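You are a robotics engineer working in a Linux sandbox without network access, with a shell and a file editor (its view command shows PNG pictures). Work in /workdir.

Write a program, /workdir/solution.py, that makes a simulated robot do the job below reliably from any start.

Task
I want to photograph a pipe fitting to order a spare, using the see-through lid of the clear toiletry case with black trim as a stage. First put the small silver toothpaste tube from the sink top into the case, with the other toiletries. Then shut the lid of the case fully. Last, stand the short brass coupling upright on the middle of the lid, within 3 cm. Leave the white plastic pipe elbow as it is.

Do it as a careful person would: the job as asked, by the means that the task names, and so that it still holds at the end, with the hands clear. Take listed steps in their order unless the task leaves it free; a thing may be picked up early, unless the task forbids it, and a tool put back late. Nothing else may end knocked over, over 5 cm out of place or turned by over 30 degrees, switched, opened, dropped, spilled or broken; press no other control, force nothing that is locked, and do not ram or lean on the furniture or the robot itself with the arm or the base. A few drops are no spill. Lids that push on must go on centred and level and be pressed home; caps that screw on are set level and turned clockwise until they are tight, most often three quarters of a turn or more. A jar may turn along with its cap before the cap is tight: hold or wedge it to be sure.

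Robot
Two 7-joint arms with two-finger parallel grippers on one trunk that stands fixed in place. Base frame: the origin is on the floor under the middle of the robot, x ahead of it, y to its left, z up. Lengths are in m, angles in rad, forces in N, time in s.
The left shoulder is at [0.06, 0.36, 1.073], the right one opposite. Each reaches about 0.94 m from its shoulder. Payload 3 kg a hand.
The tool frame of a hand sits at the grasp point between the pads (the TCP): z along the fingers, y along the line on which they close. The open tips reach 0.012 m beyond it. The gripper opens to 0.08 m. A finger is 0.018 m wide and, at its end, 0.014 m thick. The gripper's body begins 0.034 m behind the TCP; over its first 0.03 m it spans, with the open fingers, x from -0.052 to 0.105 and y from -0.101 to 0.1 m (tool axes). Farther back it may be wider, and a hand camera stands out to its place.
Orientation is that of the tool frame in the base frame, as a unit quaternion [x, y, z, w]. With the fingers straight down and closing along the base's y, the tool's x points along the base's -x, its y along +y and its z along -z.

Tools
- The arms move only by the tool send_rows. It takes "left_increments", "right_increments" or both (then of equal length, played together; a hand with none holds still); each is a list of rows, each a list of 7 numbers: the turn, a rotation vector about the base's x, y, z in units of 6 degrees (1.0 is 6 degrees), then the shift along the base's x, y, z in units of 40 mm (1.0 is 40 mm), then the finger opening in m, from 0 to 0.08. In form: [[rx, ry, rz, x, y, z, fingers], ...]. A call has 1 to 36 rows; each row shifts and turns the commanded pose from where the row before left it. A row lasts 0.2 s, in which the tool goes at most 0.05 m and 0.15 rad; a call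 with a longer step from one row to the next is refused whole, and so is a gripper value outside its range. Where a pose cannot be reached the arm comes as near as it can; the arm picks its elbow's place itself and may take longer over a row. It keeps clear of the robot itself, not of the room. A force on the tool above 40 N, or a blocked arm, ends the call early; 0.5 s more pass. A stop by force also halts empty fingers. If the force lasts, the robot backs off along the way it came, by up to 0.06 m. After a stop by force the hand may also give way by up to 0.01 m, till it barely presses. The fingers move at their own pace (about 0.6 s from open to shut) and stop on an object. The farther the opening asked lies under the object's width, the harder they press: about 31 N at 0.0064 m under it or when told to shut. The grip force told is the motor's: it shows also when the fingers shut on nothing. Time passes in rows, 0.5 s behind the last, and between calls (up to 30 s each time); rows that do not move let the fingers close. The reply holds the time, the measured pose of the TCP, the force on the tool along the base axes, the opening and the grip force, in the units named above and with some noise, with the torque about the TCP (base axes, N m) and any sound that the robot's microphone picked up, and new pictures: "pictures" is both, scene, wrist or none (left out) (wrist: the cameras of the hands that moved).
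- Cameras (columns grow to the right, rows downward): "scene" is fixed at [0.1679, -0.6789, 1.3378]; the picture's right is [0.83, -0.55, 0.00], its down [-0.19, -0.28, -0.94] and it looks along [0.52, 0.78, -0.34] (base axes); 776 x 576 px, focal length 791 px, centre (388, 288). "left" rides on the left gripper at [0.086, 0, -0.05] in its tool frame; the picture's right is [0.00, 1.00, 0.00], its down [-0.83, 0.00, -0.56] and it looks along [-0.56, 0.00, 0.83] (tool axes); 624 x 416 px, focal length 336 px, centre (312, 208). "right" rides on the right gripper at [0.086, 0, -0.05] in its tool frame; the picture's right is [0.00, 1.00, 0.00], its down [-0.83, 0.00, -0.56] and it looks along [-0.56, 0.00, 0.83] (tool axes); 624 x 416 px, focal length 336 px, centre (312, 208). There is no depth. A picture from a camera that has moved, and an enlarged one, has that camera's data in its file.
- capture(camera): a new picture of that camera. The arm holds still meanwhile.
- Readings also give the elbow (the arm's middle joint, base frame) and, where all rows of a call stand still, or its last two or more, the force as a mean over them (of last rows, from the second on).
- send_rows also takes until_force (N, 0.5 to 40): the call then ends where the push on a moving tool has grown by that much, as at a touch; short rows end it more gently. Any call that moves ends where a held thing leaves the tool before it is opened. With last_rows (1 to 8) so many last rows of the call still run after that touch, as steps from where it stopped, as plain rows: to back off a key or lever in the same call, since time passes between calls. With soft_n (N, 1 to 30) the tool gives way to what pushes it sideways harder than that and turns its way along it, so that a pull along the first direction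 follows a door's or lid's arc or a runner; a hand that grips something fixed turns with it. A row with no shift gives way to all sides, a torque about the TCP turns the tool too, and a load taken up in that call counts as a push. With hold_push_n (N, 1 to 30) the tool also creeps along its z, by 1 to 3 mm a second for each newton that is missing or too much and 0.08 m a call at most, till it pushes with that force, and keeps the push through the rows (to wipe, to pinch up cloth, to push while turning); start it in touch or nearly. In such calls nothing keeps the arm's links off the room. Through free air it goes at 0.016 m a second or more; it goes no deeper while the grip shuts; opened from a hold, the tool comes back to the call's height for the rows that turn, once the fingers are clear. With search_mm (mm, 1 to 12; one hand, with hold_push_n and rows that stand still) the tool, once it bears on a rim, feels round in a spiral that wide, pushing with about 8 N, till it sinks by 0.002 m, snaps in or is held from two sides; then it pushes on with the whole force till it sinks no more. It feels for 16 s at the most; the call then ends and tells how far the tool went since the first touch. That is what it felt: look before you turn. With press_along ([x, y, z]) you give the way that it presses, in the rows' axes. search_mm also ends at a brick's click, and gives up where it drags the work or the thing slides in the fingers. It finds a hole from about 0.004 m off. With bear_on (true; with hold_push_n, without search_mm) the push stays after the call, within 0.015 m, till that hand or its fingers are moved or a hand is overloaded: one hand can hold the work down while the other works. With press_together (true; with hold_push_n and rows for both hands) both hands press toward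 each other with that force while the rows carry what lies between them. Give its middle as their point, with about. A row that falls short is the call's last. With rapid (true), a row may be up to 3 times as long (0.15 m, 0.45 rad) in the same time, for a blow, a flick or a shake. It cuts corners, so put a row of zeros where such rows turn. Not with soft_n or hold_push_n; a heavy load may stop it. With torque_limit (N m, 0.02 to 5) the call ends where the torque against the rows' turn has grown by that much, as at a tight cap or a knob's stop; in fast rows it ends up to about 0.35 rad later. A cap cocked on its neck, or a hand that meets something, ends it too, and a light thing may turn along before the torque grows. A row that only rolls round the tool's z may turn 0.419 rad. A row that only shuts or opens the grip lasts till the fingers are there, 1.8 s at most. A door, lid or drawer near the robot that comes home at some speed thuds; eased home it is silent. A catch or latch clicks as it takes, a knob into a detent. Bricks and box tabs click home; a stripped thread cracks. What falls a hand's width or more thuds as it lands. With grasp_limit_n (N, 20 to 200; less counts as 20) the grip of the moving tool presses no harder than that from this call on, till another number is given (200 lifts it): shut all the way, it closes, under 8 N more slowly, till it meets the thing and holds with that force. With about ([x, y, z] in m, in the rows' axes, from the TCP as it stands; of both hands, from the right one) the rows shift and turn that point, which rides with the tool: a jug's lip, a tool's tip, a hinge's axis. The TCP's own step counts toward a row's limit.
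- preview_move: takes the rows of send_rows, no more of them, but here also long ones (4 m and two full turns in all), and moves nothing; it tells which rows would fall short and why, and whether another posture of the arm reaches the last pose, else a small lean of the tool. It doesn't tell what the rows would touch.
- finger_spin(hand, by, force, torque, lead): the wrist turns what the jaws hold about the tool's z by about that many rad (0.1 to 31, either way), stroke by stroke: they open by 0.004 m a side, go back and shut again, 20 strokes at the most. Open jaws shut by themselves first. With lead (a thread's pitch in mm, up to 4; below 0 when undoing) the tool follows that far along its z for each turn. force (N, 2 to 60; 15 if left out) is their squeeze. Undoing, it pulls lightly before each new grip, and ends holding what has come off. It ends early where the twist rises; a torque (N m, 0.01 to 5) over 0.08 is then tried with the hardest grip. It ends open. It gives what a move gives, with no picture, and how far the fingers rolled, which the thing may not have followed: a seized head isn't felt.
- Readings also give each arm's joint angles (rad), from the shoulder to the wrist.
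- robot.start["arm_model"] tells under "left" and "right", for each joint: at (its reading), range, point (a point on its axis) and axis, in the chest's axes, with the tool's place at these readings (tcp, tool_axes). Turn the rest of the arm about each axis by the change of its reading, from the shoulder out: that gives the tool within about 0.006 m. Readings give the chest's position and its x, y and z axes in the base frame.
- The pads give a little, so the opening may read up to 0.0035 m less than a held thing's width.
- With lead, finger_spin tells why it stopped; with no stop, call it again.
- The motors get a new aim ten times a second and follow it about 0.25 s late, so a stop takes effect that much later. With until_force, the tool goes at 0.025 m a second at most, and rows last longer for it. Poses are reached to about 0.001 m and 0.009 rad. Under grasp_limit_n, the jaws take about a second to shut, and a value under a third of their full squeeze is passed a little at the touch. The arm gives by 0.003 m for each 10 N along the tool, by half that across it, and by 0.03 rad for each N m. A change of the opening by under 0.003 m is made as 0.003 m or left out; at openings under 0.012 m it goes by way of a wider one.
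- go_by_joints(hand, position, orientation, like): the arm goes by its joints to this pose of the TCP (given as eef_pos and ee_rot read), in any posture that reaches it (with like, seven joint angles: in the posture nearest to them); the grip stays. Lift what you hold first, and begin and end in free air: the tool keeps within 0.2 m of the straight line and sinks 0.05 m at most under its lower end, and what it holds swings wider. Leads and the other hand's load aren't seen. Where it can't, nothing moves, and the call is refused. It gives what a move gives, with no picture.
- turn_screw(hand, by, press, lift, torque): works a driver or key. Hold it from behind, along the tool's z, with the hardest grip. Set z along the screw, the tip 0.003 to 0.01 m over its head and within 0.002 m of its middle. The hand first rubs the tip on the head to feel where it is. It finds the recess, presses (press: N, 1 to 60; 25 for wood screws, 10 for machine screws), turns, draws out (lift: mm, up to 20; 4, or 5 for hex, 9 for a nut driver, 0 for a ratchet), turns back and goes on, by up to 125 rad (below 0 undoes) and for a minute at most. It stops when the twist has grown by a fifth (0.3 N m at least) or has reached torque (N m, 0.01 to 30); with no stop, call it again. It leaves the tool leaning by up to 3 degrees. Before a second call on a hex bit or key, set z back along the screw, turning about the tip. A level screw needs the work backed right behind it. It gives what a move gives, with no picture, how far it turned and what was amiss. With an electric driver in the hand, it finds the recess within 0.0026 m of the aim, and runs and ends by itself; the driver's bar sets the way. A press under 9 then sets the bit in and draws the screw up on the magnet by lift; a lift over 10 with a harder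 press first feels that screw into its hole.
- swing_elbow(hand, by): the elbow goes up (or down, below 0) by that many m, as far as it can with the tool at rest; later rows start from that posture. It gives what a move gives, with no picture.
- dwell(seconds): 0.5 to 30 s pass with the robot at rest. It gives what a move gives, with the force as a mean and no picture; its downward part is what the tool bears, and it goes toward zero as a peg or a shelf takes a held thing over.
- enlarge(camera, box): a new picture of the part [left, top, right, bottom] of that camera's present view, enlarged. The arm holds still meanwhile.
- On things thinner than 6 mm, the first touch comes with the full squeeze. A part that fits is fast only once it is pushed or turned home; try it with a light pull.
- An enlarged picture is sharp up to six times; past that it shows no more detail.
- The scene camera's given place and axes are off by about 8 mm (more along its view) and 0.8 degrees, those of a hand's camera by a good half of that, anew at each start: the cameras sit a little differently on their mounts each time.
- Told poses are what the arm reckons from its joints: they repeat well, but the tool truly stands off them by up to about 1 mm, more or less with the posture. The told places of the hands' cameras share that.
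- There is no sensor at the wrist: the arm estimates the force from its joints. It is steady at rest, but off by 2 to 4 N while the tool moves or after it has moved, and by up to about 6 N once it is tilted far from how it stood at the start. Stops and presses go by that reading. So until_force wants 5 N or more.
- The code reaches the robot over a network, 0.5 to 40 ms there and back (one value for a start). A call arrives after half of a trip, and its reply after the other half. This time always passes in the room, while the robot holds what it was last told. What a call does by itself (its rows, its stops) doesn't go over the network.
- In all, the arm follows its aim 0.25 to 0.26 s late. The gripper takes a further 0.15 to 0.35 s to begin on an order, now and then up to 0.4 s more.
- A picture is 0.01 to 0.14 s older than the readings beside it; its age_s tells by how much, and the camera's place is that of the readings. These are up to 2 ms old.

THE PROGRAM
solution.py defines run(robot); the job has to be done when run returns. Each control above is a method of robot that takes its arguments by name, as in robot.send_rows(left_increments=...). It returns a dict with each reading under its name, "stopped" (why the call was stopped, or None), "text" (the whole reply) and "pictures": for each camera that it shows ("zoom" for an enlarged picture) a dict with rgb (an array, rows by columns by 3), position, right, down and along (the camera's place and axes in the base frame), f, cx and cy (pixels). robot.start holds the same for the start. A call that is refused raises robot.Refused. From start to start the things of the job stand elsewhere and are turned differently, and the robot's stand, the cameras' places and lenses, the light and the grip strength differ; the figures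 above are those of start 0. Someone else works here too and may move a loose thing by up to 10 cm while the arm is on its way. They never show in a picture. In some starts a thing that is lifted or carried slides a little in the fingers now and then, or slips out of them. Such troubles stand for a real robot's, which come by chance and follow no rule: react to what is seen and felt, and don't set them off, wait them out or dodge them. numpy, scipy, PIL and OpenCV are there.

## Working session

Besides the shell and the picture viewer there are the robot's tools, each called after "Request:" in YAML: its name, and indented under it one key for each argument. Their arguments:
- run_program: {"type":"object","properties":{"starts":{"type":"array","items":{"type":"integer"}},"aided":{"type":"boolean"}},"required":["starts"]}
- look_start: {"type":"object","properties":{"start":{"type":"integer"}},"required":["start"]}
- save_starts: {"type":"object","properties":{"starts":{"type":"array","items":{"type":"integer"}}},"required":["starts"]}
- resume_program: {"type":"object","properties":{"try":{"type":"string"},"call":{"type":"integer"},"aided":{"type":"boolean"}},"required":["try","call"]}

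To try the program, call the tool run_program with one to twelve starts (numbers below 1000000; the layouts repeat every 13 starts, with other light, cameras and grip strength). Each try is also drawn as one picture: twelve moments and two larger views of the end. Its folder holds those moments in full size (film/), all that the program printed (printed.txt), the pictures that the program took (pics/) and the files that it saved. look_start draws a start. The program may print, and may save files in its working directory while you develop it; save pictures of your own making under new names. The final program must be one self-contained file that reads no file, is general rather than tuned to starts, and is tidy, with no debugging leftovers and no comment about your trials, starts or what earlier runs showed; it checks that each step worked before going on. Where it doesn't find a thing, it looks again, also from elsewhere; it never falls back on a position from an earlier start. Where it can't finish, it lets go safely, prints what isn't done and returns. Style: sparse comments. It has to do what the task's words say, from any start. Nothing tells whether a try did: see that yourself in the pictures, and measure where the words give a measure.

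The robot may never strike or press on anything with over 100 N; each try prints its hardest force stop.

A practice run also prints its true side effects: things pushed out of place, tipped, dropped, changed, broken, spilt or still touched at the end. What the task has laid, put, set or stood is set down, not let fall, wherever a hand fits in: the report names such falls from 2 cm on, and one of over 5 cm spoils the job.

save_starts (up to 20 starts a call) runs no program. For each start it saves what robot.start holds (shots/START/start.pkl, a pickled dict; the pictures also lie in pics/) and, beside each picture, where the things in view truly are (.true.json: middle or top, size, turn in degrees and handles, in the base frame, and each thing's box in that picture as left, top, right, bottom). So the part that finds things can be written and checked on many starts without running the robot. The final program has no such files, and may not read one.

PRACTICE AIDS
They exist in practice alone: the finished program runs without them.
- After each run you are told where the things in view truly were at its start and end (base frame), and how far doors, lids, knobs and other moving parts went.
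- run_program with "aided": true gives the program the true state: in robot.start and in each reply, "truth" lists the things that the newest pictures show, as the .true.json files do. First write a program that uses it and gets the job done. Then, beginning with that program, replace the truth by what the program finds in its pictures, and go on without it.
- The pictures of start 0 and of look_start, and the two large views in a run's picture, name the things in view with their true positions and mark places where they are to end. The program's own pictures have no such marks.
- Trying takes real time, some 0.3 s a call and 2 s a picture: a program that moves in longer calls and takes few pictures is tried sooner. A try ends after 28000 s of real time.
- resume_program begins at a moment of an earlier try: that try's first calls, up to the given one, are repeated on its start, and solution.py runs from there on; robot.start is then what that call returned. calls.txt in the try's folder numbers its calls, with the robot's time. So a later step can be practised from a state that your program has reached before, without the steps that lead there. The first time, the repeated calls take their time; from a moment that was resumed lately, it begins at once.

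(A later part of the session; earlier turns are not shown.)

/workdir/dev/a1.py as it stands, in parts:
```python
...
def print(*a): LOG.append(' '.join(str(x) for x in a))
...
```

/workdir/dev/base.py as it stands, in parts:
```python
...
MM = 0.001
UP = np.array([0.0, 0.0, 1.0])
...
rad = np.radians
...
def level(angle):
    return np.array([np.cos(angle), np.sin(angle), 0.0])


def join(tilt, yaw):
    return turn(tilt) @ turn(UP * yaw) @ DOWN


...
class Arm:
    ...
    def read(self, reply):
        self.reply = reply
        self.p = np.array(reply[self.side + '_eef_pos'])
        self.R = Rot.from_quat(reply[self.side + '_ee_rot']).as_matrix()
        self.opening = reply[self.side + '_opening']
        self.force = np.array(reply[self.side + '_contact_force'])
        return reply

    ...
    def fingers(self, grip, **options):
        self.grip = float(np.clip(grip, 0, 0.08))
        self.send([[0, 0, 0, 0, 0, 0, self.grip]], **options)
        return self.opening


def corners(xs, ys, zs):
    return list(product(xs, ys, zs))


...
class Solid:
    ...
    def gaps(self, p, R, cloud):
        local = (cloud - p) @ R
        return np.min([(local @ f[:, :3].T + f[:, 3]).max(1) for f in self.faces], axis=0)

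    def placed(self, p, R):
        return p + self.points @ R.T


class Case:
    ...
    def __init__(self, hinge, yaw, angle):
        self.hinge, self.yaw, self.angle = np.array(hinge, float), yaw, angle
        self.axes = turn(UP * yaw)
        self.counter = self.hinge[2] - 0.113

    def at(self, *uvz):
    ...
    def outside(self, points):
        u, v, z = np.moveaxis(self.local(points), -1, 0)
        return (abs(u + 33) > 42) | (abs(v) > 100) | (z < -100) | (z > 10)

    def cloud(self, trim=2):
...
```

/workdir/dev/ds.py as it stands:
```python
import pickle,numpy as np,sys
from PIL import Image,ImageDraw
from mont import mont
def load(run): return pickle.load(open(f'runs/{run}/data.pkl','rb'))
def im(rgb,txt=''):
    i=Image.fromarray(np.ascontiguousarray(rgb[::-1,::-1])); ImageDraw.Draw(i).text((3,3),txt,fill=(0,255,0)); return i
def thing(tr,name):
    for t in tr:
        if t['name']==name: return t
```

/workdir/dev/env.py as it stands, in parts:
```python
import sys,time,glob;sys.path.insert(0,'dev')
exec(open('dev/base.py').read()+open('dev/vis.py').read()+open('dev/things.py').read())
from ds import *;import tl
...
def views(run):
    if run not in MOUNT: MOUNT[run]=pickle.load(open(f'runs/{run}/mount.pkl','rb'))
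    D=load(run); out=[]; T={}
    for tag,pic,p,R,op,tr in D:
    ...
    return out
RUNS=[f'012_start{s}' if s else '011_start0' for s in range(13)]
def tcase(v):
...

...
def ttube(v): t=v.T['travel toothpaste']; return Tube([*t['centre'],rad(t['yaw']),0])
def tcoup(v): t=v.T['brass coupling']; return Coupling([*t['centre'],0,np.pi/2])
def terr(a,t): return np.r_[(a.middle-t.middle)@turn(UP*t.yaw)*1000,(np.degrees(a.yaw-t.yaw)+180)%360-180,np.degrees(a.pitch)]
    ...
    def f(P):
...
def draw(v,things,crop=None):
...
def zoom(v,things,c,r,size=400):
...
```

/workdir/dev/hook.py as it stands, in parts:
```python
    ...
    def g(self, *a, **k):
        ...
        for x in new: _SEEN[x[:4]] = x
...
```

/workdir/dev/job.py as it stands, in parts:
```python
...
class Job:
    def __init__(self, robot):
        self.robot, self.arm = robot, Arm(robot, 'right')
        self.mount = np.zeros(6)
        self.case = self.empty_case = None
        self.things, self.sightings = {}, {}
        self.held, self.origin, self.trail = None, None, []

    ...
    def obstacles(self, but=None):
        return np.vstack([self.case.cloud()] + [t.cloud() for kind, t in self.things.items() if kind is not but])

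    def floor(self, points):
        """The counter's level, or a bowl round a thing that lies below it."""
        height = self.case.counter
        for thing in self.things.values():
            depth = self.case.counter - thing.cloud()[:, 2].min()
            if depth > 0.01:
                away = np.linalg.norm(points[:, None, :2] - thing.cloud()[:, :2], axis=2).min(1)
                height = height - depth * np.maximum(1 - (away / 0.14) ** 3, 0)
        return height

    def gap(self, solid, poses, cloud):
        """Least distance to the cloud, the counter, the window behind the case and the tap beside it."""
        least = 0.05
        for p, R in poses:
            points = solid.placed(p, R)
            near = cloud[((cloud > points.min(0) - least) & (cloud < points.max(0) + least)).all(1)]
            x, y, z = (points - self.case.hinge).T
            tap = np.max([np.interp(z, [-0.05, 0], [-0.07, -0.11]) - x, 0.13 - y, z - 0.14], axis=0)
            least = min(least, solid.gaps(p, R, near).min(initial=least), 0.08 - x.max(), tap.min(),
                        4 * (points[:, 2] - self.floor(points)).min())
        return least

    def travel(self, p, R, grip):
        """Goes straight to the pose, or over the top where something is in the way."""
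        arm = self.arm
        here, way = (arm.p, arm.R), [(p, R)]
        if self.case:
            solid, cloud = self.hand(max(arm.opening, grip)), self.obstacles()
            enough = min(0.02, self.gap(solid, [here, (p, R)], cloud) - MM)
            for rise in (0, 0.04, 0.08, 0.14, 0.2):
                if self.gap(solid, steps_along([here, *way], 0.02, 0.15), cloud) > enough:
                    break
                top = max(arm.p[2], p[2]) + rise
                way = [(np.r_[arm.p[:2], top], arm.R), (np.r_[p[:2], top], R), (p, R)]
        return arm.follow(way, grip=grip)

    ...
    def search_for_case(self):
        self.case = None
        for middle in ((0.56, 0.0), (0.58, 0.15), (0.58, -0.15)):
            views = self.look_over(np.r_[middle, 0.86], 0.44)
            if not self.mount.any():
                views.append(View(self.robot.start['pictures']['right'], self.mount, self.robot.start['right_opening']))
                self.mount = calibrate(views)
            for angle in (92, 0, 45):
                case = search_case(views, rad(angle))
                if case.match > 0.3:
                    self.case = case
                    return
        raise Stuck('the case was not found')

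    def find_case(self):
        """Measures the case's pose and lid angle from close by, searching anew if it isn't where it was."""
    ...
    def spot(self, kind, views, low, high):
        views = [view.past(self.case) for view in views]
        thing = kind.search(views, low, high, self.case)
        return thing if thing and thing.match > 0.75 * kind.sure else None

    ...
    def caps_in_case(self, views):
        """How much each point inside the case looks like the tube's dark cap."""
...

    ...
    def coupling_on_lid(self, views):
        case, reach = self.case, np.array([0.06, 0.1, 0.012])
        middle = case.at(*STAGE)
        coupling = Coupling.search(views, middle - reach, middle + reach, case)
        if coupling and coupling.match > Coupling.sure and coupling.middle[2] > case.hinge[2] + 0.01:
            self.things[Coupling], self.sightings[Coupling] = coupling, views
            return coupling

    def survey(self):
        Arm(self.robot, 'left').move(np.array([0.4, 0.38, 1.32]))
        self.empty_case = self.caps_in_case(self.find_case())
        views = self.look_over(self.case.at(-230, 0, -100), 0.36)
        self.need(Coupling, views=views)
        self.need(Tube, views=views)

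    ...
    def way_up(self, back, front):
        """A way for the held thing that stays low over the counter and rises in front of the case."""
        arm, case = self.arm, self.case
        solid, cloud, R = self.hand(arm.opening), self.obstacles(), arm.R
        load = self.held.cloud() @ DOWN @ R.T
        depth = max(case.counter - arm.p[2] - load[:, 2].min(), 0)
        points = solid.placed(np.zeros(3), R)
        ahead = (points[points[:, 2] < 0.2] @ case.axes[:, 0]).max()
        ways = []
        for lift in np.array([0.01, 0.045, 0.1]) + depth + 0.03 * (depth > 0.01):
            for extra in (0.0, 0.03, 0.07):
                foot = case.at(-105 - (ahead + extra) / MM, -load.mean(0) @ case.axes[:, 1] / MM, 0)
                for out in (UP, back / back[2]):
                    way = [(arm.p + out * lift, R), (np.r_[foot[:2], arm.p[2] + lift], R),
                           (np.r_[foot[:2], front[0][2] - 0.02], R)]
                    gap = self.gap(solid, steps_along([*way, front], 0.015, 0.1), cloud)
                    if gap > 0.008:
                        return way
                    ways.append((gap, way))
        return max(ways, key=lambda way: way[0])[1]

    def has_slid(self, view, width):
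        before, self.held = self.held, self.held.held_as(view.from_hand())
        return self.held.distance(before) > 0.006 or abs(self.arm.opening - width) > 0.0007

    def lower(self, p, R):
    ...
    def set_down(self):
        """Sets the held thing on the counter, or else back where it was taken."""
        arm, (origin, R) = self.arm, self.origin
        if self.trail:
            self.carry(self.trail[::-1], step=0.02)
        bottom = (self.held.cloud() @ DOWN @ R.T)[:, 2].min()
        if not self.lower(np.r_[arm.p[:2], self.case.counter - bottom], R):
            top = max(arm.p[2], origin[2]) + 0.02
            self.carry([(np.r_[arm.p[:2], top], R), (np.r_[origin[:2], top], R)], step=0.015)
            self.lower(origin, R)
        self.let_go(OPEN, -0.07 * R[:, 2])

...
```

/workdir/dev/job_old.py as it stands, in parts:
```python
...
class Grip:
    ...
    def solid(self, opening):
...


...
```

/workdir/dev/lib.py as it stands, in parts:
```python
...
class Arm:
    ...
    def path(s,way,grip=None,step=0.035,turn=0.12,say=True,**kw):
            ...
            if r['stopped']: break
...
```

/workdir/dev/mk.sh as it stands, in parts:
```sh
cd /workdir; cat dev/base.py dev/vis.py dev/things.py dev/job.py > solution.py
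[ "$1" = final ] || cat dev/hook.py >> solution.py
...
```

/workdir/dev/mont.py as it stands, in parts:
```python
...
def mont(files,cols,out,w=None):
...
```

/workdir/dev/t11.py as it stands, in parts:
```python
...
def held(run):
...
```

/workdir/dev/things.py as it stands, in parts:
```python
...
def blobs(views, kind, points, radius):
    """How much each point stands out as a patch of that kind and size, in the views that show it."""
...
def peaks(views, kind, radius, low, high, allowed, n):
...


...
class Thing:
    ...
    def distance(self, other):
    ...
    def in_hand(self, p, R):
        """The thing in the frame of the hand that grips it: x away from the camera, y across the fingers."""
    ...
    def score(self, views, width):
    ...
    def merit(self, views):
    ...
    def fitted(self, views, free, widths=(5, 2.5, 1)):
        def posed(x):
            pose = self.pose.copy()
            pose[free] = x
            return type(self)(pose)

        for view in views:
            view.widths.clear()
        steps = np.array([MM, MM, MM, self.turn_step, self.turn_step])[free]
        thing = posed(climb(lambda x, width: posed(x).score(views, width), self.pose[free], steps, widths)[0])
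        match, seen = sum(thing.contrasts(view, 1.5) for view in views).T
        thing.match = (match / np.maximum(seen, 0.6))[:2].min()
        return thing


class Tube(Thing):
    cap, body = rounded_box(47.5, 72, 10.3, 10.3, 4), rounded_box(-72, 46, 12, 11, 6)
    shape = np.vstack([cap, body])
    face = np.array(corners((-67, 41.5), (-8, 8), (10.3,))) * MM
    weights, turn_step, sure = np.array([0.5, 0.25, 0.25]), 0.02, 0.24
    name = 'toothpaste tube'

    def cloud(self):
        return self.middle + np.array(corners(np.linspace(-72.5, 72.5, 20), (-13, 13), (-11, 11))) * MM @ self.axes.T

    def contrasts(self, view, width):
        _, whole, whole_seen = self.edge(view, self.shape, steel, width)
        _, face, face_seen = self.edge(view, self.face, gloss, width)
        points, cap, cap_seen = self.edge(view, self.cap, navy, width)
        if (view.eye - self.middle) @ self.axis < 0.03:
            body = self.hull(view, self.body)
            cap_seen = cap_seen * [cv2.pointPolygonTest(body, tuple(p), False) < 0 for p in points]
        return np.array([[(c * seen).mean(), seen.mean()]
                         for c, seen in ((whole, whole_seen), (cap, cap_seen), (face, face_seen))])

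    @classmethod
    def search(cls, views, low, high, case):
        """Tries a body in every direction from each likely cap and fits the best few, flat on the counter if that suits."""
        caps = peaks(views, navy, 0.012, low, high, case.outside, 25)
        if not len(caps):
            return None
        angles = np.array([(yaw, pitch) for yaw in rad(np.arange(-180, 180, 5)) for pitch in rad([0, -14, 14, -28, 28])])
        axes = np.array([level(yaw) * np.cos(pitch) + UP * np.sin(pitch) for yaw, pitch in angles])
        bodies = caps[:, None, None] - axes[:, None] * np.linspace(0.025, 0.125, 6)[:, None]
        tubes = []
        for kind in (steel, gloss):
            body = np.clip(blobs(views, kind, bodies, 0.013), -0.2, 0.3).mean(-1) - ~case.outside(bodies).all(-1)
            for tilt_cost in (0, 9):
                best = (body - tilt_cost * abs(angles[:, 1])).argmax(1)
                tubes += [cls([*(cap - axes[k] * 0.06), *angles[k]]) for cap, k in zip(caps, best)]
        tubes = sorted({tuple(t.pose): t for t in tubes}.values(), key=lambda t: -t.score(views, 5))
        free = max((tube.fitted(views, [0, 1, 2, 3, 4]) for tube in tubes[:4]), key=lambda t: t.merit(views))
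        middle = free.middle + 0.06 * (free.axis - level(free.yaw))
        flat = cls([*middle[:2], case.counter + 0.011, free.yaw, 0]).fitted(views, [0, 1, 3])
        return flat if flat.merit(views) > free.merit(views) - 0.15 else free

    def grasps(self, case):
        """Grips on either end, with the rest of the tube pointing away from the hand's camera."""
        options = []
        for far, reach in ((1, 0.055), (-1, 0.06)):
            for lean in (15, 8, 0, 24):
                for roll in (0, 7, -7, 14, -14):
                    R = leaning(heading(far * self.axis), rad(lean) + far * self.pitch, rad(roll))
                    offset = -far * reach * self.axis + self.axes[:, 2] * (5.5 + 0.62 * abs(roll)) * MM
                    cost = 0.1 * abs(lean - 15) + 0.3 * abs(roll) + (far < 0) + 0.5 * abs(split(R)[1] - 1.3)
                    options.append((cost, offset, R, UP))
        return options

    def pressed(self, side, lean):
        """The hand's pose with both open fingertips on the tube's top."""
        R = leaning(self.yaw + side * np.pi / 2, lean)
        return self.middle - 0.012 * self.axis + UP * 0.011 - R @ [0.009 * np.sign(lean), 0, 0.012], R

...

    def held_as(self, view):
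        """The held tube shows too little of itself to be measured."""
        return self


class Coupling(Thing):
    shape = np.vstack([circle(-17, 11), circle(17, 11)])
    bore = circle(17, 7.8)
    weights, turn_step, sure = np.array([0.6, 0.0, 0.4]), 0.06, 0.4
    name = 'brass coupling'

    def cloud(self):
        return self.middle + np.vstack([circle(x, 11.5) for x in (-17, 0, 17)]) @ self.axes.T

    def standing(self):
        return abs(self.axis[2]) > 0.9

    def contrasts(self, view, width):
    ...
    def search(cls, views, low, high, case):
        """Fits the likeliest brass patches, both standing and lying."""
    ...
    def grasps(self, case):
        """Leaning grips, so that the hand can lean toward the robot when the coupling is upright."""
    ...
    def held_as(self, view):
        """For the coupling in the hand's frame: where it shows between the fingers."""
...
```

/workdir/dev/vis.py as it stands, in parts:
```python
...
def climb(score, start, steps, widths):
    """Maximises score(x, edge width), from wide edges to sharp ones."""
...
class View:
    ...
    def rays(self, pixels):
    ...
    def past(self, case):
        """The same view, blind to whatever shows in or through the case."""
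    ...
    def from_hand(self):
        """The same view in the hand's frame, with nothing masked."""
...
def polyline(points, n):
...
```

```bash
cd /workdir && cat > dev/t16.py <<'E'
exec(open('dev/env.py').read())
ims=[]
for run in sys.argv[1:]:
    V=views(run)
    for i,v in enumerate(V):
        if v.tag.startswith('bring<stand'):
            t=tcoup(v); h=t.in_hand(v.p,v.R); hv=v.from_hand(); f=h.held_as(hv); g=h.fitted([hv],[0,2],(1.5,1))
            print(run,i,h.middle*1000,np.degrees(h.pitch).round(),'fit',(f.middle-h.middle)*1000,'%.2f'%f.match,'local',(g.middle-h.middle)*1000,'%.2f'%g.match,'%.3f %.3f'%(f.score([hv],1),g.score([hv],1)))
            ims.append(zoom(hv,[h,f],h.middle,90,300))
mont(ims[:15],5,'/tmp/a.png')
E
python3 dev/t16.py 017_start6 016_start11 017_start7 016_start3
```

```text
017_start6 22 [-1.9  0.  -6.2] 70.0 fit [ 8.8  0.  -7.4] 0.79 local [ 5.9  0.  -4.6] 0.84 0.321 0.318
017_start6 31 [-0.3  0.  -6.3] 70.0 fit [ 10.2   0.  -10. ] 0.77 local [ 5.   0.  -4.8] 0.84 0.320 0.318
017_start6 40 [-0.3  0.  -7. ] 70.0 fit [ 5.1  0.  -4.1] 0.81 local [ 7.7  0.  -6.9] 0.82 0.315 0.316
017_start6 49 [-0.7  0.  -5.7] 70.0 fit [ 8.1  0.  -8.2] 0.77 local [ 1.8  0.  -2.2] 0.86 0.308 0.309
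017_start6 50 [-1.3  0.  -5.2] 70.0 fit [ 5.6  0.  -5.8] 0.81 local [ 5.5  0.  -5.7] 0.84 0.313 0.313
016_start11 37 [ 5.8  0.  -2.7] 35.0 fit [-6.9  0.   3.7] 0.85 local [-5.5  0.   2.4] 0.85 0.563 0.556
016_start11 46 [-2.2  0.  -4.9] 60.0 fit [ 4.   0.  -3.3] 0.87 local [ 3.9  0.  -3.2] 0.88 0.388 0.388
016_start11 47 [-2.1  0.  -4.2] 60.0 fit [ 3.5  0.  -3.7] 0.87 local [ 3.6  0.  -3.8] 0.88 0.385 0.385
017_start7 28 [-1.2  0.  -4.1] 70.0 fit [ 1.3  0.  -2.3] 0.85 local [ 4.1  0.  -5.2] 0.85 0.306 0.299
017_start7 29 [-1.2  0.  -4.8] 69.0 fit [ 13.5   0.  -11.9] 0.71 local [ 0.9  0.  -1.5] 0.87 0.272 0.309
016_start3 22 [-13.4   0.   -9.3] 70.0 fit [-1.8  0.   1.6] 0.89 local [-1.7  0.   1.6] 0.89 0.647 0.647
016_start3 31 [-2.1  0.  -2.9] 70.0 fit [ 1.8  0.  -2.2] 0.91 local [ 1.9  0.  -2.3] 0.92 0.416 0.416
016_start3 32 [-1.6  0.  -3.1] 70.0 fit [ 1.2  0.  -2. ] 0.92 local [ 1.2  0.  -2. ] 0.92 0.417 0.417
```

View /tmp/a.png

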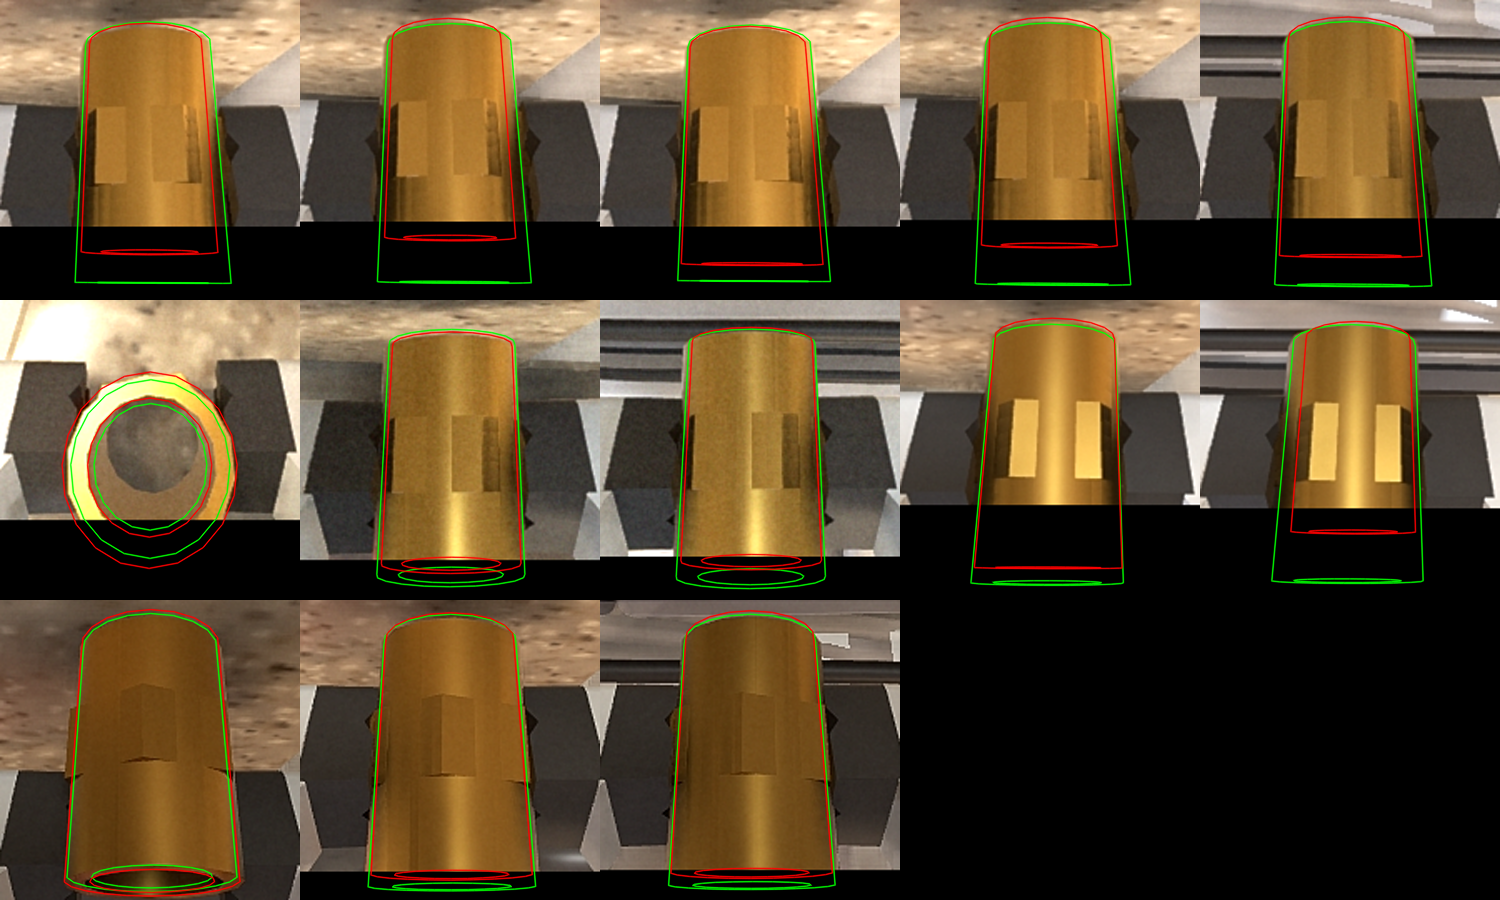

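```bash
cd /workdir && python3 - <<'E'
def between(f,a,b,new):
    s=open(f).read(); i=s.index(a); j=s.index(b,i) if b else len(s); open(f,'w').write(s[:i]+new+s[j:])
between('dev/things.py','''    def held_as(self, view):
        """For the coupling''',None,'''    def held_as(self, view):
        """For the coupling in the hand's frame: where it shows between the fingers."""
        def slid(shift):
            return Coupling(self.pose + [shift[0], 0, shift[1], 0, 0])

        def match(shift, width):
            contrast, seen = slid(shift).contrasts(view, width)[0]
            return contrast / max(seen, 0.3) - 4 * np.linalg.norm(shift)

        shifts = np.array(list(product(range(-18, 19, 3), range(-24, 7, 2)))) * MM
        shift, best = climb(match, max(shifts, key=lambda shift: match(shift, 1.5)), MM, (1.5, 0.8))
        return slid(shift) if best > self.sure else self
''')
s=open('dev/t16.py').read()
s=s.replace("; g=h.fitted([hv],[0,2],(1.5,1))","; g=Coupling(h.pose+[0.006,0,0.009,0,0]).held_as(hv)").replace("'%.2f'%f.match,'local'","'off'").replace(",'%.2f'%g.match,'%.3f %.3f'%(f.score([hv],1),g.score([hv],1))","").replace("v.tag.startswith('bring<stand')","v.tag.startswith(('bring<stand','stand_coup')) and v.op<0.03")
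open('dev/t16.py','w').write(s)
E
python3 dev/t16.py 017_start6 016_start11 017_start7 016_start3 017_start5 017_start8 015_start21 015_start14 014_start3
```

```text
017_start6 22 [-1.9  0.  -6.2] 70.0 fit [-0.2  0.   1.1] off [-0.6  0.   1.6]
017_start6 31 [-0.3  0.  -6.3] 70.0 fit [-0.  0. -0.] off [-0.4  0.   0.2]
017_start6 40 [-0.3  0.  -7. ] 70.0 fit [0.5 0.  0.1] off [-1.5  0.   2.3]
017_start6 49 [-0.7  0.  -5.7] 70.0 fit [-1.7  0.   1.3] off [-4.1  0.   3.6]
017_start6 50 [-1.3  0.  -5.2] 70.0 fit [-0.8  0.   0.4] off [-4.6  0.   3.7]
016_start11 37 [ 5.8  0.  -2.7] 35.0 fit [-5.5  0.   2.8] off [-5.8  0.   3. ]
016_start11 46 [-2.2  0.  -4.9] 60.0 fit [0.3 0.  0.8] off [-0.2  0.   1.4]
016_start11 47 [-2.1  0.  -4.2] 60.0 fit [0.1 0.  0. ] off [0.  0.  0.2]
017_start7 28 [-1.2  0.  -4.1] 70.0 fit [-2.6  0.   1.6] off [-3.4  0.   2.4]
017_start7 29 [-1.2  0.  -4.8] 69.0 fit [-3.   0.   2.5] off [-3.4  0.   3. ]
016_start3 22 [-13.4   0.   -9.3] 70.0 fit [-1.5  0.   2. ] off [-1.6  0.   2. ]
016_start3 31 [-2.1  0.  -2.9] 70.0 fit [-0.6  0.   1.3] off [-1.3  0.   2.3]
016_start3 32 [-1.6  0.  -3.1] 70.0 fit [-1.3  0.   1.9] off [-1.9  0.   2.6]
017_start5 27 [-1.5  0.  -5.5] 70.0 fit [-1.4  0.   1.6] off [-1.7  0.   1.9]
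017_start5 28 [-2.   0.  -5.4] 70.0 fit [-0.8  0.   1.7] off [-1.2  0.   2.1]
017_start8 28 [-1.7  0.  -4.2] 70.0 fit [-0.3  0.  -0.1] off [-1.1  0.   0.7]
017_start8 29 [-1.8  0.  -4. ] 70.0 fit [-0.1  0.  -0.1] off [-0.6  0.   0.4]
015_start21 18 [-1.7  0.  -6.1] 70.0 fit [0.4 0.  0.8] off [0.5 0.  0.8]
015_start21 19 [-1.   0.  -6.2] 70.0 fit [0.  0.  0.6] off [0.  0.  0.6]
015_start14 20 [-4.   0.  -6.7] 60.0 fit [-1.1  0.   1.6] off [-1.2  0.   1.6]
015_start14 21 [-3.5  0.  -6.7] 60.0 fit [-0.7  0.   0.4] off [-1.1  0.   0.6]
014_start3 19 [-15.7   0.  -22. ] 70.0 fit [0.4 0.  5.9] off [0.4 0.  6. ]
```

```bash
cd /workdir && python3 - <<'E'
def sub(f,a,b):
    s=open(f).read(); assert s.count(a)==1,(f,a,s.count(a)); open(f,'w').write(s.replace(a,b))
sub('dev/job.py','''        before, self.held = self.held, self.held.held_as(view.from_hand())
        return self.held.distance(before) > 0.006 or abs(self.arm.opening - width) > 0.0007
''','''        seen = self.held.held_as(view.from_hand())
        if seen.distance(self.held) < 0.007:
            return abs(self.arm.opening - width) > 0.0007
        self.held = seen
        return True
''')
E
cat > dev/t17.py <<'E'
exec(open('dev/env.py').read())
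V=views('017_start4'); print([(i,v.tag) for i,v in enumerate(V)][12:]); print(V[-1].T['travel toothpaste'])
ims=[]
for v in V[-4:]:
    t=Tube([0.579, 0.22, 0.733,rad(-11),rad(13)]); ims.append(draw(v,[t,Tube([0.5836,0.2181,0.7152,rad(-10),rad(14)])][:1]))
mont(ims,2,'/tmp/a.png')
E
python3 dev/t17.py
```

```text
[(12, 'bring<pack_tube'), (13, 'case_views<find_case'), (14, 'case_views<find_case'), (15, 'look_over<find'), (16, 'look_over<find'), (17, 'look_over<find'), (18, 'look_over<find')]
{'name': 'travel toothpaste', 'centre': [0.579, 0.22, 0.733], 'size': [0.145, 0.026, 0.022], 'yaw': -11.0, 'tilt': 13, 'foot_top_z': [0.719, 0.746]}
```

View /tmp/a.png

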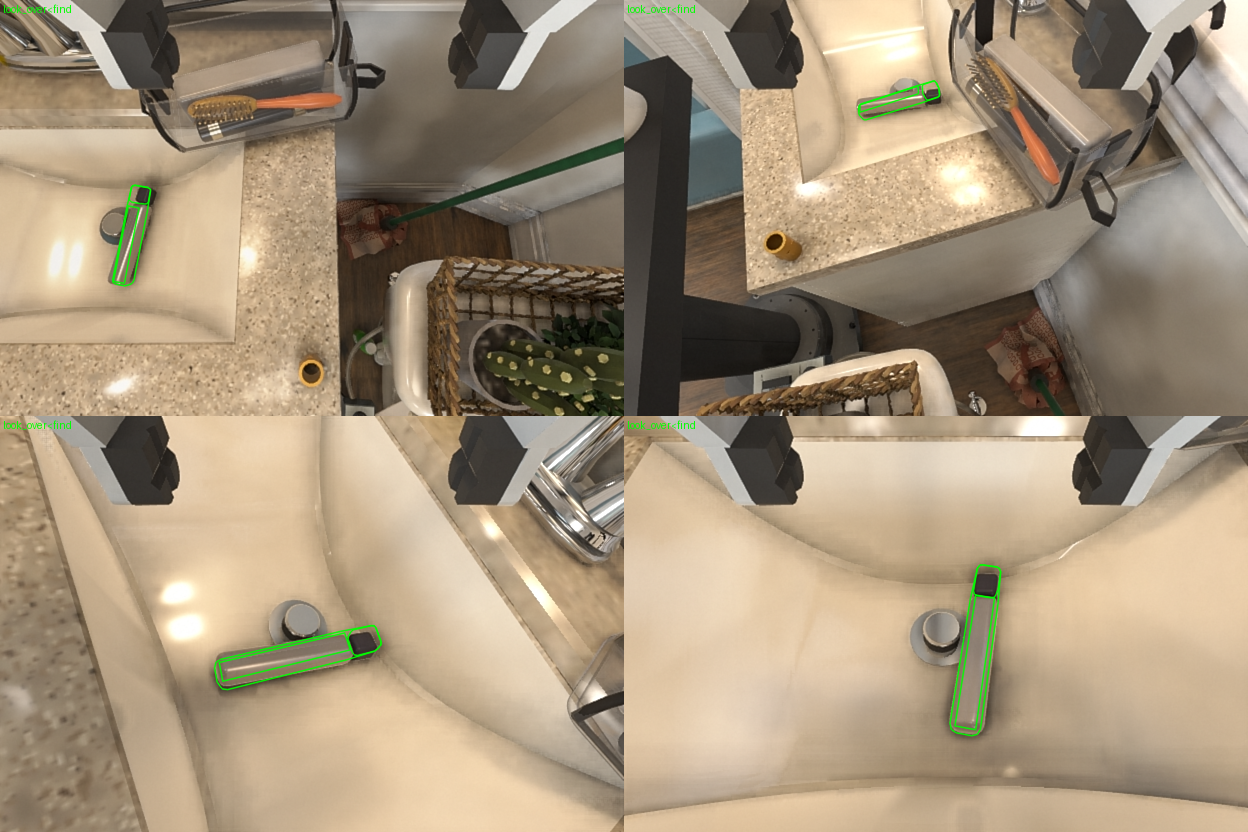

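```bash
cd /workdir && cat > dev/t18.py <<'E'
exec(open('dev/env.py').read())
np.set_printoptions(precision=3)
V=views('017_start4')[-4:]
def ray(k,x,y):  # montage pixel (rotated by 180)
    x-=624*(k%2); y-=416*(k//2); v=V[k]; return v.eye,v.rays(np.array([623-x,415-y]))
def onz(k,x,y,z=0.844):
    e,r=ray(k,x,y); return e+r*(z-e[2])/r[2]
print('rim',onz(0,236,343),onz(0,243,142),onz(0,5,343),onz(0,5,128),onz(1,800,182),onz(3,900,437),'counter',onz(0,337,400),onz(0,334,130),onz(1,748,290),onz(1,741,95))
def curve(k1,P1,k2,P2):
    P2=polyline(P2,400); out=[]
    for p in P1:
        e,r=ray(k1,*p); best=None
        for q in P2:
            e2,r2=ray(k2,*q); n=np.cross(r,r2); d=abs((e2-e)@n)/np.linalg.norm(n)
            if best is None or d<best[0]: best=(d,e+r*np.linalg.lstsq(np.c_[r,-r2],e2-e,rcond=None)[0][0])
        out.append(np.r_[best[1],best[0]])
    return np.array(out)
print(curve(3,[(730,500),(780,537),(850,570),(930,584),(1000,574),(1060,557),(1150,505)],2,[(322,420),(320,480),(326,550),(345,605),(385,655),(450,705),(520,740),(600,770)]))
print(curve(3,[(630,815),(750,793),(950,778),(1100,785),(1240,803)],2,[(40,430),(90,490),(130,560),(165,640),(190,730),(208,825)]))
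print(curve(0,[(5,172),(60,183),(120,187),(180,172),(225,152)],3,[(640,440),(730,500),(780,537),(850,570),(930,584),(1000,574),(1060,557),(1150,505),(1230,450)]))
E
python3 dev/t18.py; python3 - <<'E'
import json,glob
seen=set()
for f in glob.glob('/workdir/shots/4/**/*.true.json',recursive=True):
    d=json.load(open(f)); d=d if isinstance(d,list) else d.get('things',d)
    for t in d:
        if t['name'] not in seen: seen.add(t['name']); print({k:v for k,v in t.items() if k!='box'}) if any(w in t['name'] for w in ('sink','pop','vanity','basin')) else None
print(seen)
E
```

```text
rim [0.447 0.039 0.844] [0.672 0.042 0.844] [0.448 0.277 0.844] [0.691 0.33  0.844] [0.444 0.043 0.844] [0.693 0.28  0.844] counter [ 0.393 -0.065  0.844] [ 0.688 -0.068  0.844] [ 0.375 -0.067  0.844] [0.377 0.207 0.844]
[[0.696 0.433 0.785 0.   ]
 [0.368 0.198 1.09  0.   ]
 [0.267 0.18  1.242 0.   ]
 [0.663 0.26  0.704 0.002]
 [0.592 0.213 0.816 0.   ]
 [0.537 0.212 0.899 0.   ]
 [0.515 0.212 0.942 0.   ]]
[[0.457 0.445 0.752 0.   ]
 [0.465 0.336 0.83  0.   ]
 [0.465 0.253 0.913 0.   ]
 [0.47  0.159 0.773 0.   ]
 [0.46  0.224 0.951 0.003]]
[[0.66  0.383 0.775 0.   ]
 [0.657 0.335 0.736 0.   ]
 [0.659 0.26  0.711 0.   ]
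 [0.626 0.105 0.866 0.   ]
 [0.675 0.072 0.808 0.   ]]
{'name': 'sink hot tap', 'centre': [0.782, 0.315, 0.927], 'handles': [[0.782, 0.356, 0.963]], 'moves': 'turns', 'axis': [0.0, 0.0, 1.0], 'pivot': [0.782, 0.308, 0.86], 'now': 0.0, 'shut_open': [0.0, 80.0]}
{'name': 'sink cold tap', 'centre': [0.782, 0.197, 0.927], 'handles': [[0.782, 0.156, 0.963]], 'moves': 'turns', 'axis': [0.0, 0.0, -1.0], 'pivot': [0.782, 0.204, 0.86], 'now': 0.0, 'shut_open': [0.0, 80.0]}
{'name': 'pop-up rod', 'centre': [0.808, 0.256, 0.926], 'handles': [[0.808, 0.256, 0.94]], 'moves': 'slides', 'axis': [0.0, 0.0, 1.0], 'now': -0.0, 'shut_open': [0.0, 0.03]}
{'sink hot tap', 'travel spray', 'sink cold tap', 'pop-up rod', 'plastic pipe elbow', 'soap dispenser pump', 'small hairbrush', 'clear toiletry case lid', 'toothbrush case', 'soap dispenser', 'clear toiletry case', 'palm brush', 'brass coupling', 'oval sponge', 'travel toothpaste', 'bathroom window'}
```

```bash
cd /workdir && cat > dev/t19.py <<'E'
exec(open('dev/env.py').read())
V=views('017_start4'); case=tcase(V[-1]); T=Tube([0.579, 0.22, 0.733,rad(-11),0]); ims=[]
for idx in ((-4,-3),(-2,-1),(-4,-3,-2,-1)):
    P=[V[i].past(case) for i in idx]
    a=Tube.search(P,T.middle-0.087,T.middle+0.087,case); cap=a.middle+0.06*a.axis
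    f=Tube([*(cap-0.06*level(a.yaw)),a.yaw,0]).fitted(P,[0,1,2,3]); g=f.fitted(P,[0,1,2,3,4],(2.5,1))
    for t in (a,f,g): print(idx,'%.2f %.2f'%(t.match,t.merit(P)),terr(t,T),[v_.round(2) for v_ in sum(t.contrasts(v,1.5) for v in P).T])
    if len(idx)==2: ims+=[zoom(v,[f,a],T.middle,130 if idx[0]==-2 else 70,350) for v in P]
mont(ims,4,'/tmp/a.png')
E
python3 dev/t19.py
```

```text
(-4, -3) 0.28 0.60 [ 30.4  40.9 -27.4 -56.2  28.5] [array([0.6, 1.3, 0.1], dtype=float32), array([2., 2., 2.], dtype=float32)]
(-4, -3) 0.14 0.36 [ 29.5  51.1  -3.7 -58.5   0. ] [array([0.3, 1.2, 0.1], dtype=float32), array([2., 2., 2.], dtype=float32)]
(-4, -3) 0.14 0.37 [ 29.6  49.9  -2.7 -58.9   1.2] [array([0.3, 1.2, 0.1], dtype=float32), array([2., 2., 2.], dtype=float32)]
(-2, -1) 0.34 0.61 [ 22.5   2.7  29.6  -3.9 -39.5] [array([0.7, 0.6, 0.2], dtype=float32), array([2., 1., 2.], dtype=float32)]
(-2, -1) 0.20 0.53 [ 3.3  0.2 -4.3 -0.4  0. ] [array([0.4, 1.1, 0.8], dtype=float32), array([2. , 1.5, 2. ], dtype=float32)]
(-2, -1) 0.19 0.53 [ 3.4  0.1 -4.  -0.3 -0.5] [array([0.4, 1.1, 0.8], dtype=float32), array([2. , 1.5, 2. ], dtype=float32)]
(-4, -3, -2, -1) 0.19 0.55 [ 1.2  0.4 -3.6 -1.   1.9] [array([0.8, 2.6, 1.6], dtype=float32), array([4. , 3.5, 4. ], dtype=float32)]
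(-4, -3, -2, -1) 0.18 0.52 [ 1.5 -0.2 -2.4 -0.1  0. ] [array([0.7, 2.5, 1.6], dtype=float32), array([4. , 3.4, 4. ], dtype=float32)]
(-4, -3, -2, -1) 0.19 0.55 [ 1.2  0.3 -3.4 -0.8  1.5] [array([0.8, 2.6, 1.6], dtype=float32), array([4. , 3.5, 4. ], dtype=float32)]
```

View /tmp/a.png

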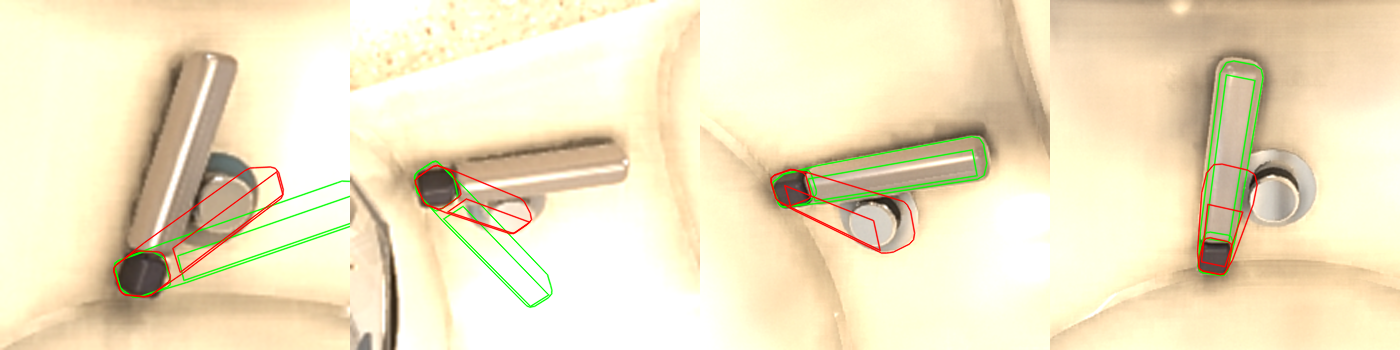

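```bash
cd /workdir && python3 - <<'E'
def sub(f,a,b):
    s=open(f).read(); assert s.count(a)==1,(f,a,s.count(a)); open(f,'w').write(s.replace(a,b))
def between(f,a,b,new):
    s=open(f).read(); i=s.index(a); j=s.index(b,i) if b else len(s); open(f,'w').write(s[:i]+new+s[j:])
B,T,J='dev/base.py','dev/things.py','dev/job.py'
sub(B,"        self.counter = self.hinge[2] - 0.113\n","")
open(B,'a').write('''

class Sink:
    """The fixtures, placed by the case, which stands on the back right corner of the counter."""

    def __init__(self, case):
        self.corner = case.hinge - UP * 0.113
        self.counter, self.basin = self.corner[2], self.corner + [-0.1755, 0.227, 0]
        x, y, around = np.linspace(-0.12, 0.12, 25), np.linspace(-0.21, 0.21, 43), np.arange(12) * np.pi / 6
        rim = corners(x, (-0.21, 0.21), (0,)) + corners((-0.12, 0.12), y, (0,))
        stopper = [[0.026, -0.006, z] + 0.016 * level(a) for a in around for z in (-0.112, -0.1)]
        self.cloud = self.basin + np.vstack([rim, stopper])

    def trough(self, points):
        return self.counter - 0.125 * np.maximum(1 - ((points[..., 1] - self.basin[1]) / 0.216) ** 2, 0)

    def floor(self, points):
        wall = self.counter - 3.8 * np.maximum(0.118 - abs(points[..., 0] - self.basin[0]), 0)
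        return np.maximum(self.trough(points), wall)

    def gap(self, points):
        """How well the points keep off the floor, the tap and the window."""
        x, y, z = (points - self.corner).T
        tap = np.max([np.interp(z, [0.06, 0.11], [-0.06, -0.11]) - x, 0.13 - y, z - 0.253], axis=0)
        return min(4 * (points[:, 2] - self.floor(points)).min(), tap.min(), 0.08 - x.max())
''')
between(T,'''    @classmethod
    def search(cls, views, low, high, case):
        """Tries''','    def grasps(self, case):','''    @classmethod
    def resting(cls, sink, cap, yaw):
        """The tube with its cap there, flat on the counter or with its tail on the basin's floor."""
        ahead, pitch = level(yaw), 0.0
        if sink.floor(cap - 0.06 * ahead) == sink.counter:
            return cls([*(cap - 0.06 * ahead)[:2], sink.counter + 0.011, yaw, 0])
        for _ in range(3):
            rise = cap[2] - 0.013 - sink.trough(cap - 0.125 * np.cos(pitch) * ahead)
            pitch = np.arcsin(np.clip(rise / 0.125, -0.7, 0.7))
        return cls([*(cap - 0.06 * (np.cos(pitch) * ahead + np.sin(pitch) * UP)), yaw, pitch])

    @classmethod
    def search(cls, views, low, high, case, sink):
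        """Tries a body in every direction from each likely cap, then fits the best few."""
        def allowed(points):
            height = points[..., 2] - sink.floor(points)
            return case.outside(points) & (height > -0.03) & (points[..., 2] < sink.counter + 0.03)

        tubes = set()
        for cap in peaks(views, navy, 0.012, low, high, allowed, 20):
            fan = [cls.resting(sink, cap, yaw) for yaw in rad(np.arange(0, 360, 5))]
            bodies = np.array([t.middle + np.outer(np.linspace(-0.065, 0.035, 6), t.axis) for t in fan])
            for kind in (steel, gloss):
                body = np.clip(blobs(views, kind, bodies, 0.013), -0.2, 0.3).mean(-1) - ~allowed(bodies).all(-1)
                tubes.add(fan[body.argmax()])
        tubes = sorted(tubes, key=lambda t: -t.score(views, 5))[:4]
        tubes = [t.fitted(views, [0, 1, 2, 3] if t.pitch else [0, 1, 3]) for t in tubes]
        return max(tubes, key=lambda t: t.merit(views), default=None)

''')
sub(T,"def search(cls, views, low, high, case):","def search(cls, views, low, high, case, sink):")
sub(J,"self.case = self.empty_case = None","self.case = self.sink = self.empty_case = None")
sub(J,"np.vstack([self.case.cloud()] + [t.cloud() for kind, t in self.things.items() if kind is not but])","np.vstack([self.case.cloud(), self.sink.cloud] + [t.cloud() for t in self.things.values() if type(t) is not but])")
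between(J,'    def floor(','    def travel(','''    def gap(self, solid, poses, cloud):
        least = 0.05
        for p, R in poses:
            points = solid.placed(p, R)
            near = cloud[((cloud > points.min(0) - least) & (cloud < points.max(0) + least)).all(1)]
            least = min(least, solid.gaps(p, R, near).min(initial=least), self.sink.gap(points))
        return least

''')
sub(J,"kind.search(views, low, high, self.case)","kind.search(views, low, high, self.case, self.sink)")
sub(J,"middle + reach, case)","middle + reach, case, self.sink)")
sub(J,"depth = max(case.counter - arm","depth = max(self.sink.counter - arm")
sub(J,"self.case.counter - bottom","self.sink.counter - bottom")
sub(J,'''                    self.case = case
''','''                    self.case, self.sink = case, self.sink or Sink(case)
''')
sub(J,'''        self.empty_case = self.caps_in_case(self.find_case())
''','''        self.empty_case = self.caps_in_case(self.find_case())
        self.sink = Sink(self.case)
''')
E
cat > dev/t14.py <<'E'
exec(open('dev/env.py').read())
sets=[(r,(0,2)) for r in RUNS[::2]]+[(r,(0,1)) for r in ['015_start21','015_start8']]+[(r,p) for r in ['016_start3','016_start8','016_start11'] for p in ((4,5),(8,9))]+[('017_start4',(-4,-3)),('017_start4',(-2,-1))]
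neg=[]
for r in ['016_start3','016_start11','017_start6']:
    V=views(r); k=[i for i,v in enumerate(V) if v.tag=='look_over<find' and v.T['travel toothpaste']['centre'][2]>0.9]; neg+=[(r,(i,i+1)) for i in k[:4:2]]
for run,idx in sets+neg:
    V=views(run); case=tcase(V[idx[0]]); sink=Sink(tcase(V[0])); P=[V[i].past(case) for i in idx]
    lo,hi=case.hinge + [-0.5, -0.25, -0.25], case.hinge + [-0.02, 0.45, -0.04]; t=time.time()
    a=Tube.search(P,lo,hi,case,sink); c=sum(a.contrasts(v,1.5) for v in P)
    print(run,'%.2f'%a.match,terr(a,ttube(V[idx[0]])),' '.join('%.2f'%x for x in c[:,0]/np.maximum(c[:,1],.6)),'%.1fs'%(time.time()-t))
E
python3 dev/t14.py
```

```text
011_start0 0.50 [ 1.   0.1  0.  -0.4  0. ] 0.50 0.85 0.64 0.9s
012_start2 0.44 [-1.1  0.1  0.   0.2  0. ] 0.39 0.76 0.55 0.8s
012_start4 0.42 [-1.8  0.9  0.  -0.6  0. ] 0.42 0.70 0.63 0.8s
012_start6 0.50 [0.3 0.1 0.  0.2 0. ] 0.50 0.75 0.76 0.9s
012_start8 0.40 [-1.9  0.1  0.  -0.2  0. ] 0.40 0.66 0.43 0.7s
012_start10 0.46 [ 0.6  0.4  0.  -0.6  0. ] 0.40 0.80 0.57 0.8s
012_start12 0.42 [-0.4  0.2  0.   0.4  0. ] 0.36 0.73 0.69 0.8s
015_start21 0.42 [ 0.6 -0.   0.  -0.1  0. ] 0.42 0.64 0.55 0.6s
015_start8 0.41 [-1.6  0.3  0.  -0.2  0. ] 0.41 0.58 0.44 0.6s
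016_start3 0.40 [-0.5  0.3  0.   0.4  0. ] 0.40 0.81 0.76 0.7s
016_start3 0.41 [-0.2  0.   0.   0.6  0. ] 0.41 0.83 0.58 0.9s
016_start8 0.39 [-1.6  0.2  0.  -0.2  0. ] 0.39 0.63 0.48 0.6s
016_start8 0.42 [-0.9  0.9  0.  -0.2  0. ] 0.42 0.67 0.39 0.9s
016_start11 0.34 [-0.8  0.8  0.   0.   0. ] 0.34 0.74 0.71 0.8s
016_start11 0.33 [ 0.1  0.8  0.  -0.   0. ] 0.28 0.68 0.44 1.1s
017_start4 0.19 [ 1.3  2.2 -6.7 -6.2 10.1] 0.19 0.71 0.36 1.0s
017_start4 0.19 [ 3.6  0.1 -4.  -0.2 -0.9] 0.19 0.75 0.40 1.4s
016_start3 0.10 [-210.6  -57.5 -183.6 -153.4  -22.2] 0.10 0.33 0.03 1.0s
016_start3 0.18 [  65.5 -151.1  -70.  -105.7    0. ] 0.18 0.21 0.07 1.2s
016_start11 0.11 [-112.1  266.5  -70.    40.9    0. ] 0.11 0.23 0.15 1.0s
016_start11 0.20 [ 159.   107.2 -102.7  168.3   44.4] 0.32 0.22 0.07 1.3s
017_start6 0.31 [ 200.3 -328.9  -70.  -101.5    0. ] 0.27 0.26 -0.01 0.9s
017_start6 0.12 [-270.3 -100.6 -234.3  -25.5   28.2] 0.20 0.36 0.10 1.1s
```

```bash
cd /workdir && python3 - <<'E'
def sub(f,a,b):
    s=open(f).read(); assert s.count(a)==1,(f,a,s.count(a)); open(f,'w').write(s.replace(a,b))
T='dev/things.py'
sub(T,"thing.match = (match / np.maximum(seen, 0.6))[:2].min()","thing.match = (self.checks @ (match / np.maximum(seen, 0.6))).min()")
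sub(T,"    weights, turn_step, sure = np.array([0.5, 0.25, 0.25]), 0.02, 0.24\n","    weights, checks = np.array([0.5, 0.25, 0.25]), np.array([[0.5, 0, 0.5], [0, 0.7, 0]])\n    turn_step, sure = 0.02, 0.24\n")
sub(T,"    weights, turn_step, sure = np.array([0.6, 0.0, 0.4]), 0.06, 0.4\n","    weights, checks = np.array([0.6, 0.4]), np.array([[1, 0]])\n    turn_step, sure = 0.06, 0.4\n")
sub(T,'''        return np.array([[(c * seen).mean(), seen.mean()]
                         for c, seen in ((whole, whole_seen), (whole, whole_seen), (bore, bore_seen))])''','''        return np.array([[(c * seen).mean(), seen.mean()] for c, seen in ((whole, whole_seen), (bore, bore_seen))])''')
E
cat > dev/t20.py <<'E'
exec(open('dev/env.py').read())
import os
rng=np.random.default_rng(0)
for run in sorted(os.listdir('runs')):
    if run<'014' or not os.path.exists(f'runs/{run}/data.pkl'): continue
    try: V=views(run)
    except Exception: continue
    out=[]
    for v in V:
        if v.tag.startswith('still_there') and v.T['travel toothpaste']['centre'][2]<0.9:
            t=ttube(v); p=v.past(tcase(v)); f=t.fitted([p],[0,1,3],(2.5,1)); worst=0
            for k in range(6):
                a=rng.uniform(0,6.3) if k>1 else t.yaw+k*np.pi; m=Tube(t.pose+np.r_[level(a)*rng.uniform(0.02,0.08),0,0]); g=m.fitted([p],[0,1,3],(2.5,1))
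                if g.distance(m)<0.007: worst=max(worst,g.match)
            out.append('%.2f/%.0f/%.2f'%(f.match,f.distance(t)*1000,worst))
    print(run,' '.join(out))
E
python3 dev/t20.py
```

```text
014_start3 0.55/2/0.00 0.57/4/0.12 0.55/2/0.17 0.50/4/0.01
015_start14 0.50/1/0.08 0.37/1/0.08
015_start21 0.53/1/0.07 0.41/1/0.00
015_start8 0.43/6/0.02 0.25/2/0.00
016_start11 0.58/2/0.14 0.23/7/0.14 0.54/1/0.00 0.36/2/0.00 0.57/2/0.00 0.36/2/0.19
016_start3 0.55/1/0.09 0.57/1/0.08
016_start8 
017_start4 0.34/1/0.00 0.28/5/0.00
017_start5 0.39/5/0.22 0.55/1/0.22 0.52/2/0.22
017_start6 0.50/1/0.09 0.46/4/0.13
017_start7 0.51/1/0.21 0.31/4/0.00 0.30/6/0.00 0.33/3/0.00
017_start8 0.48/3/0.00 0.32/4/0.00
```

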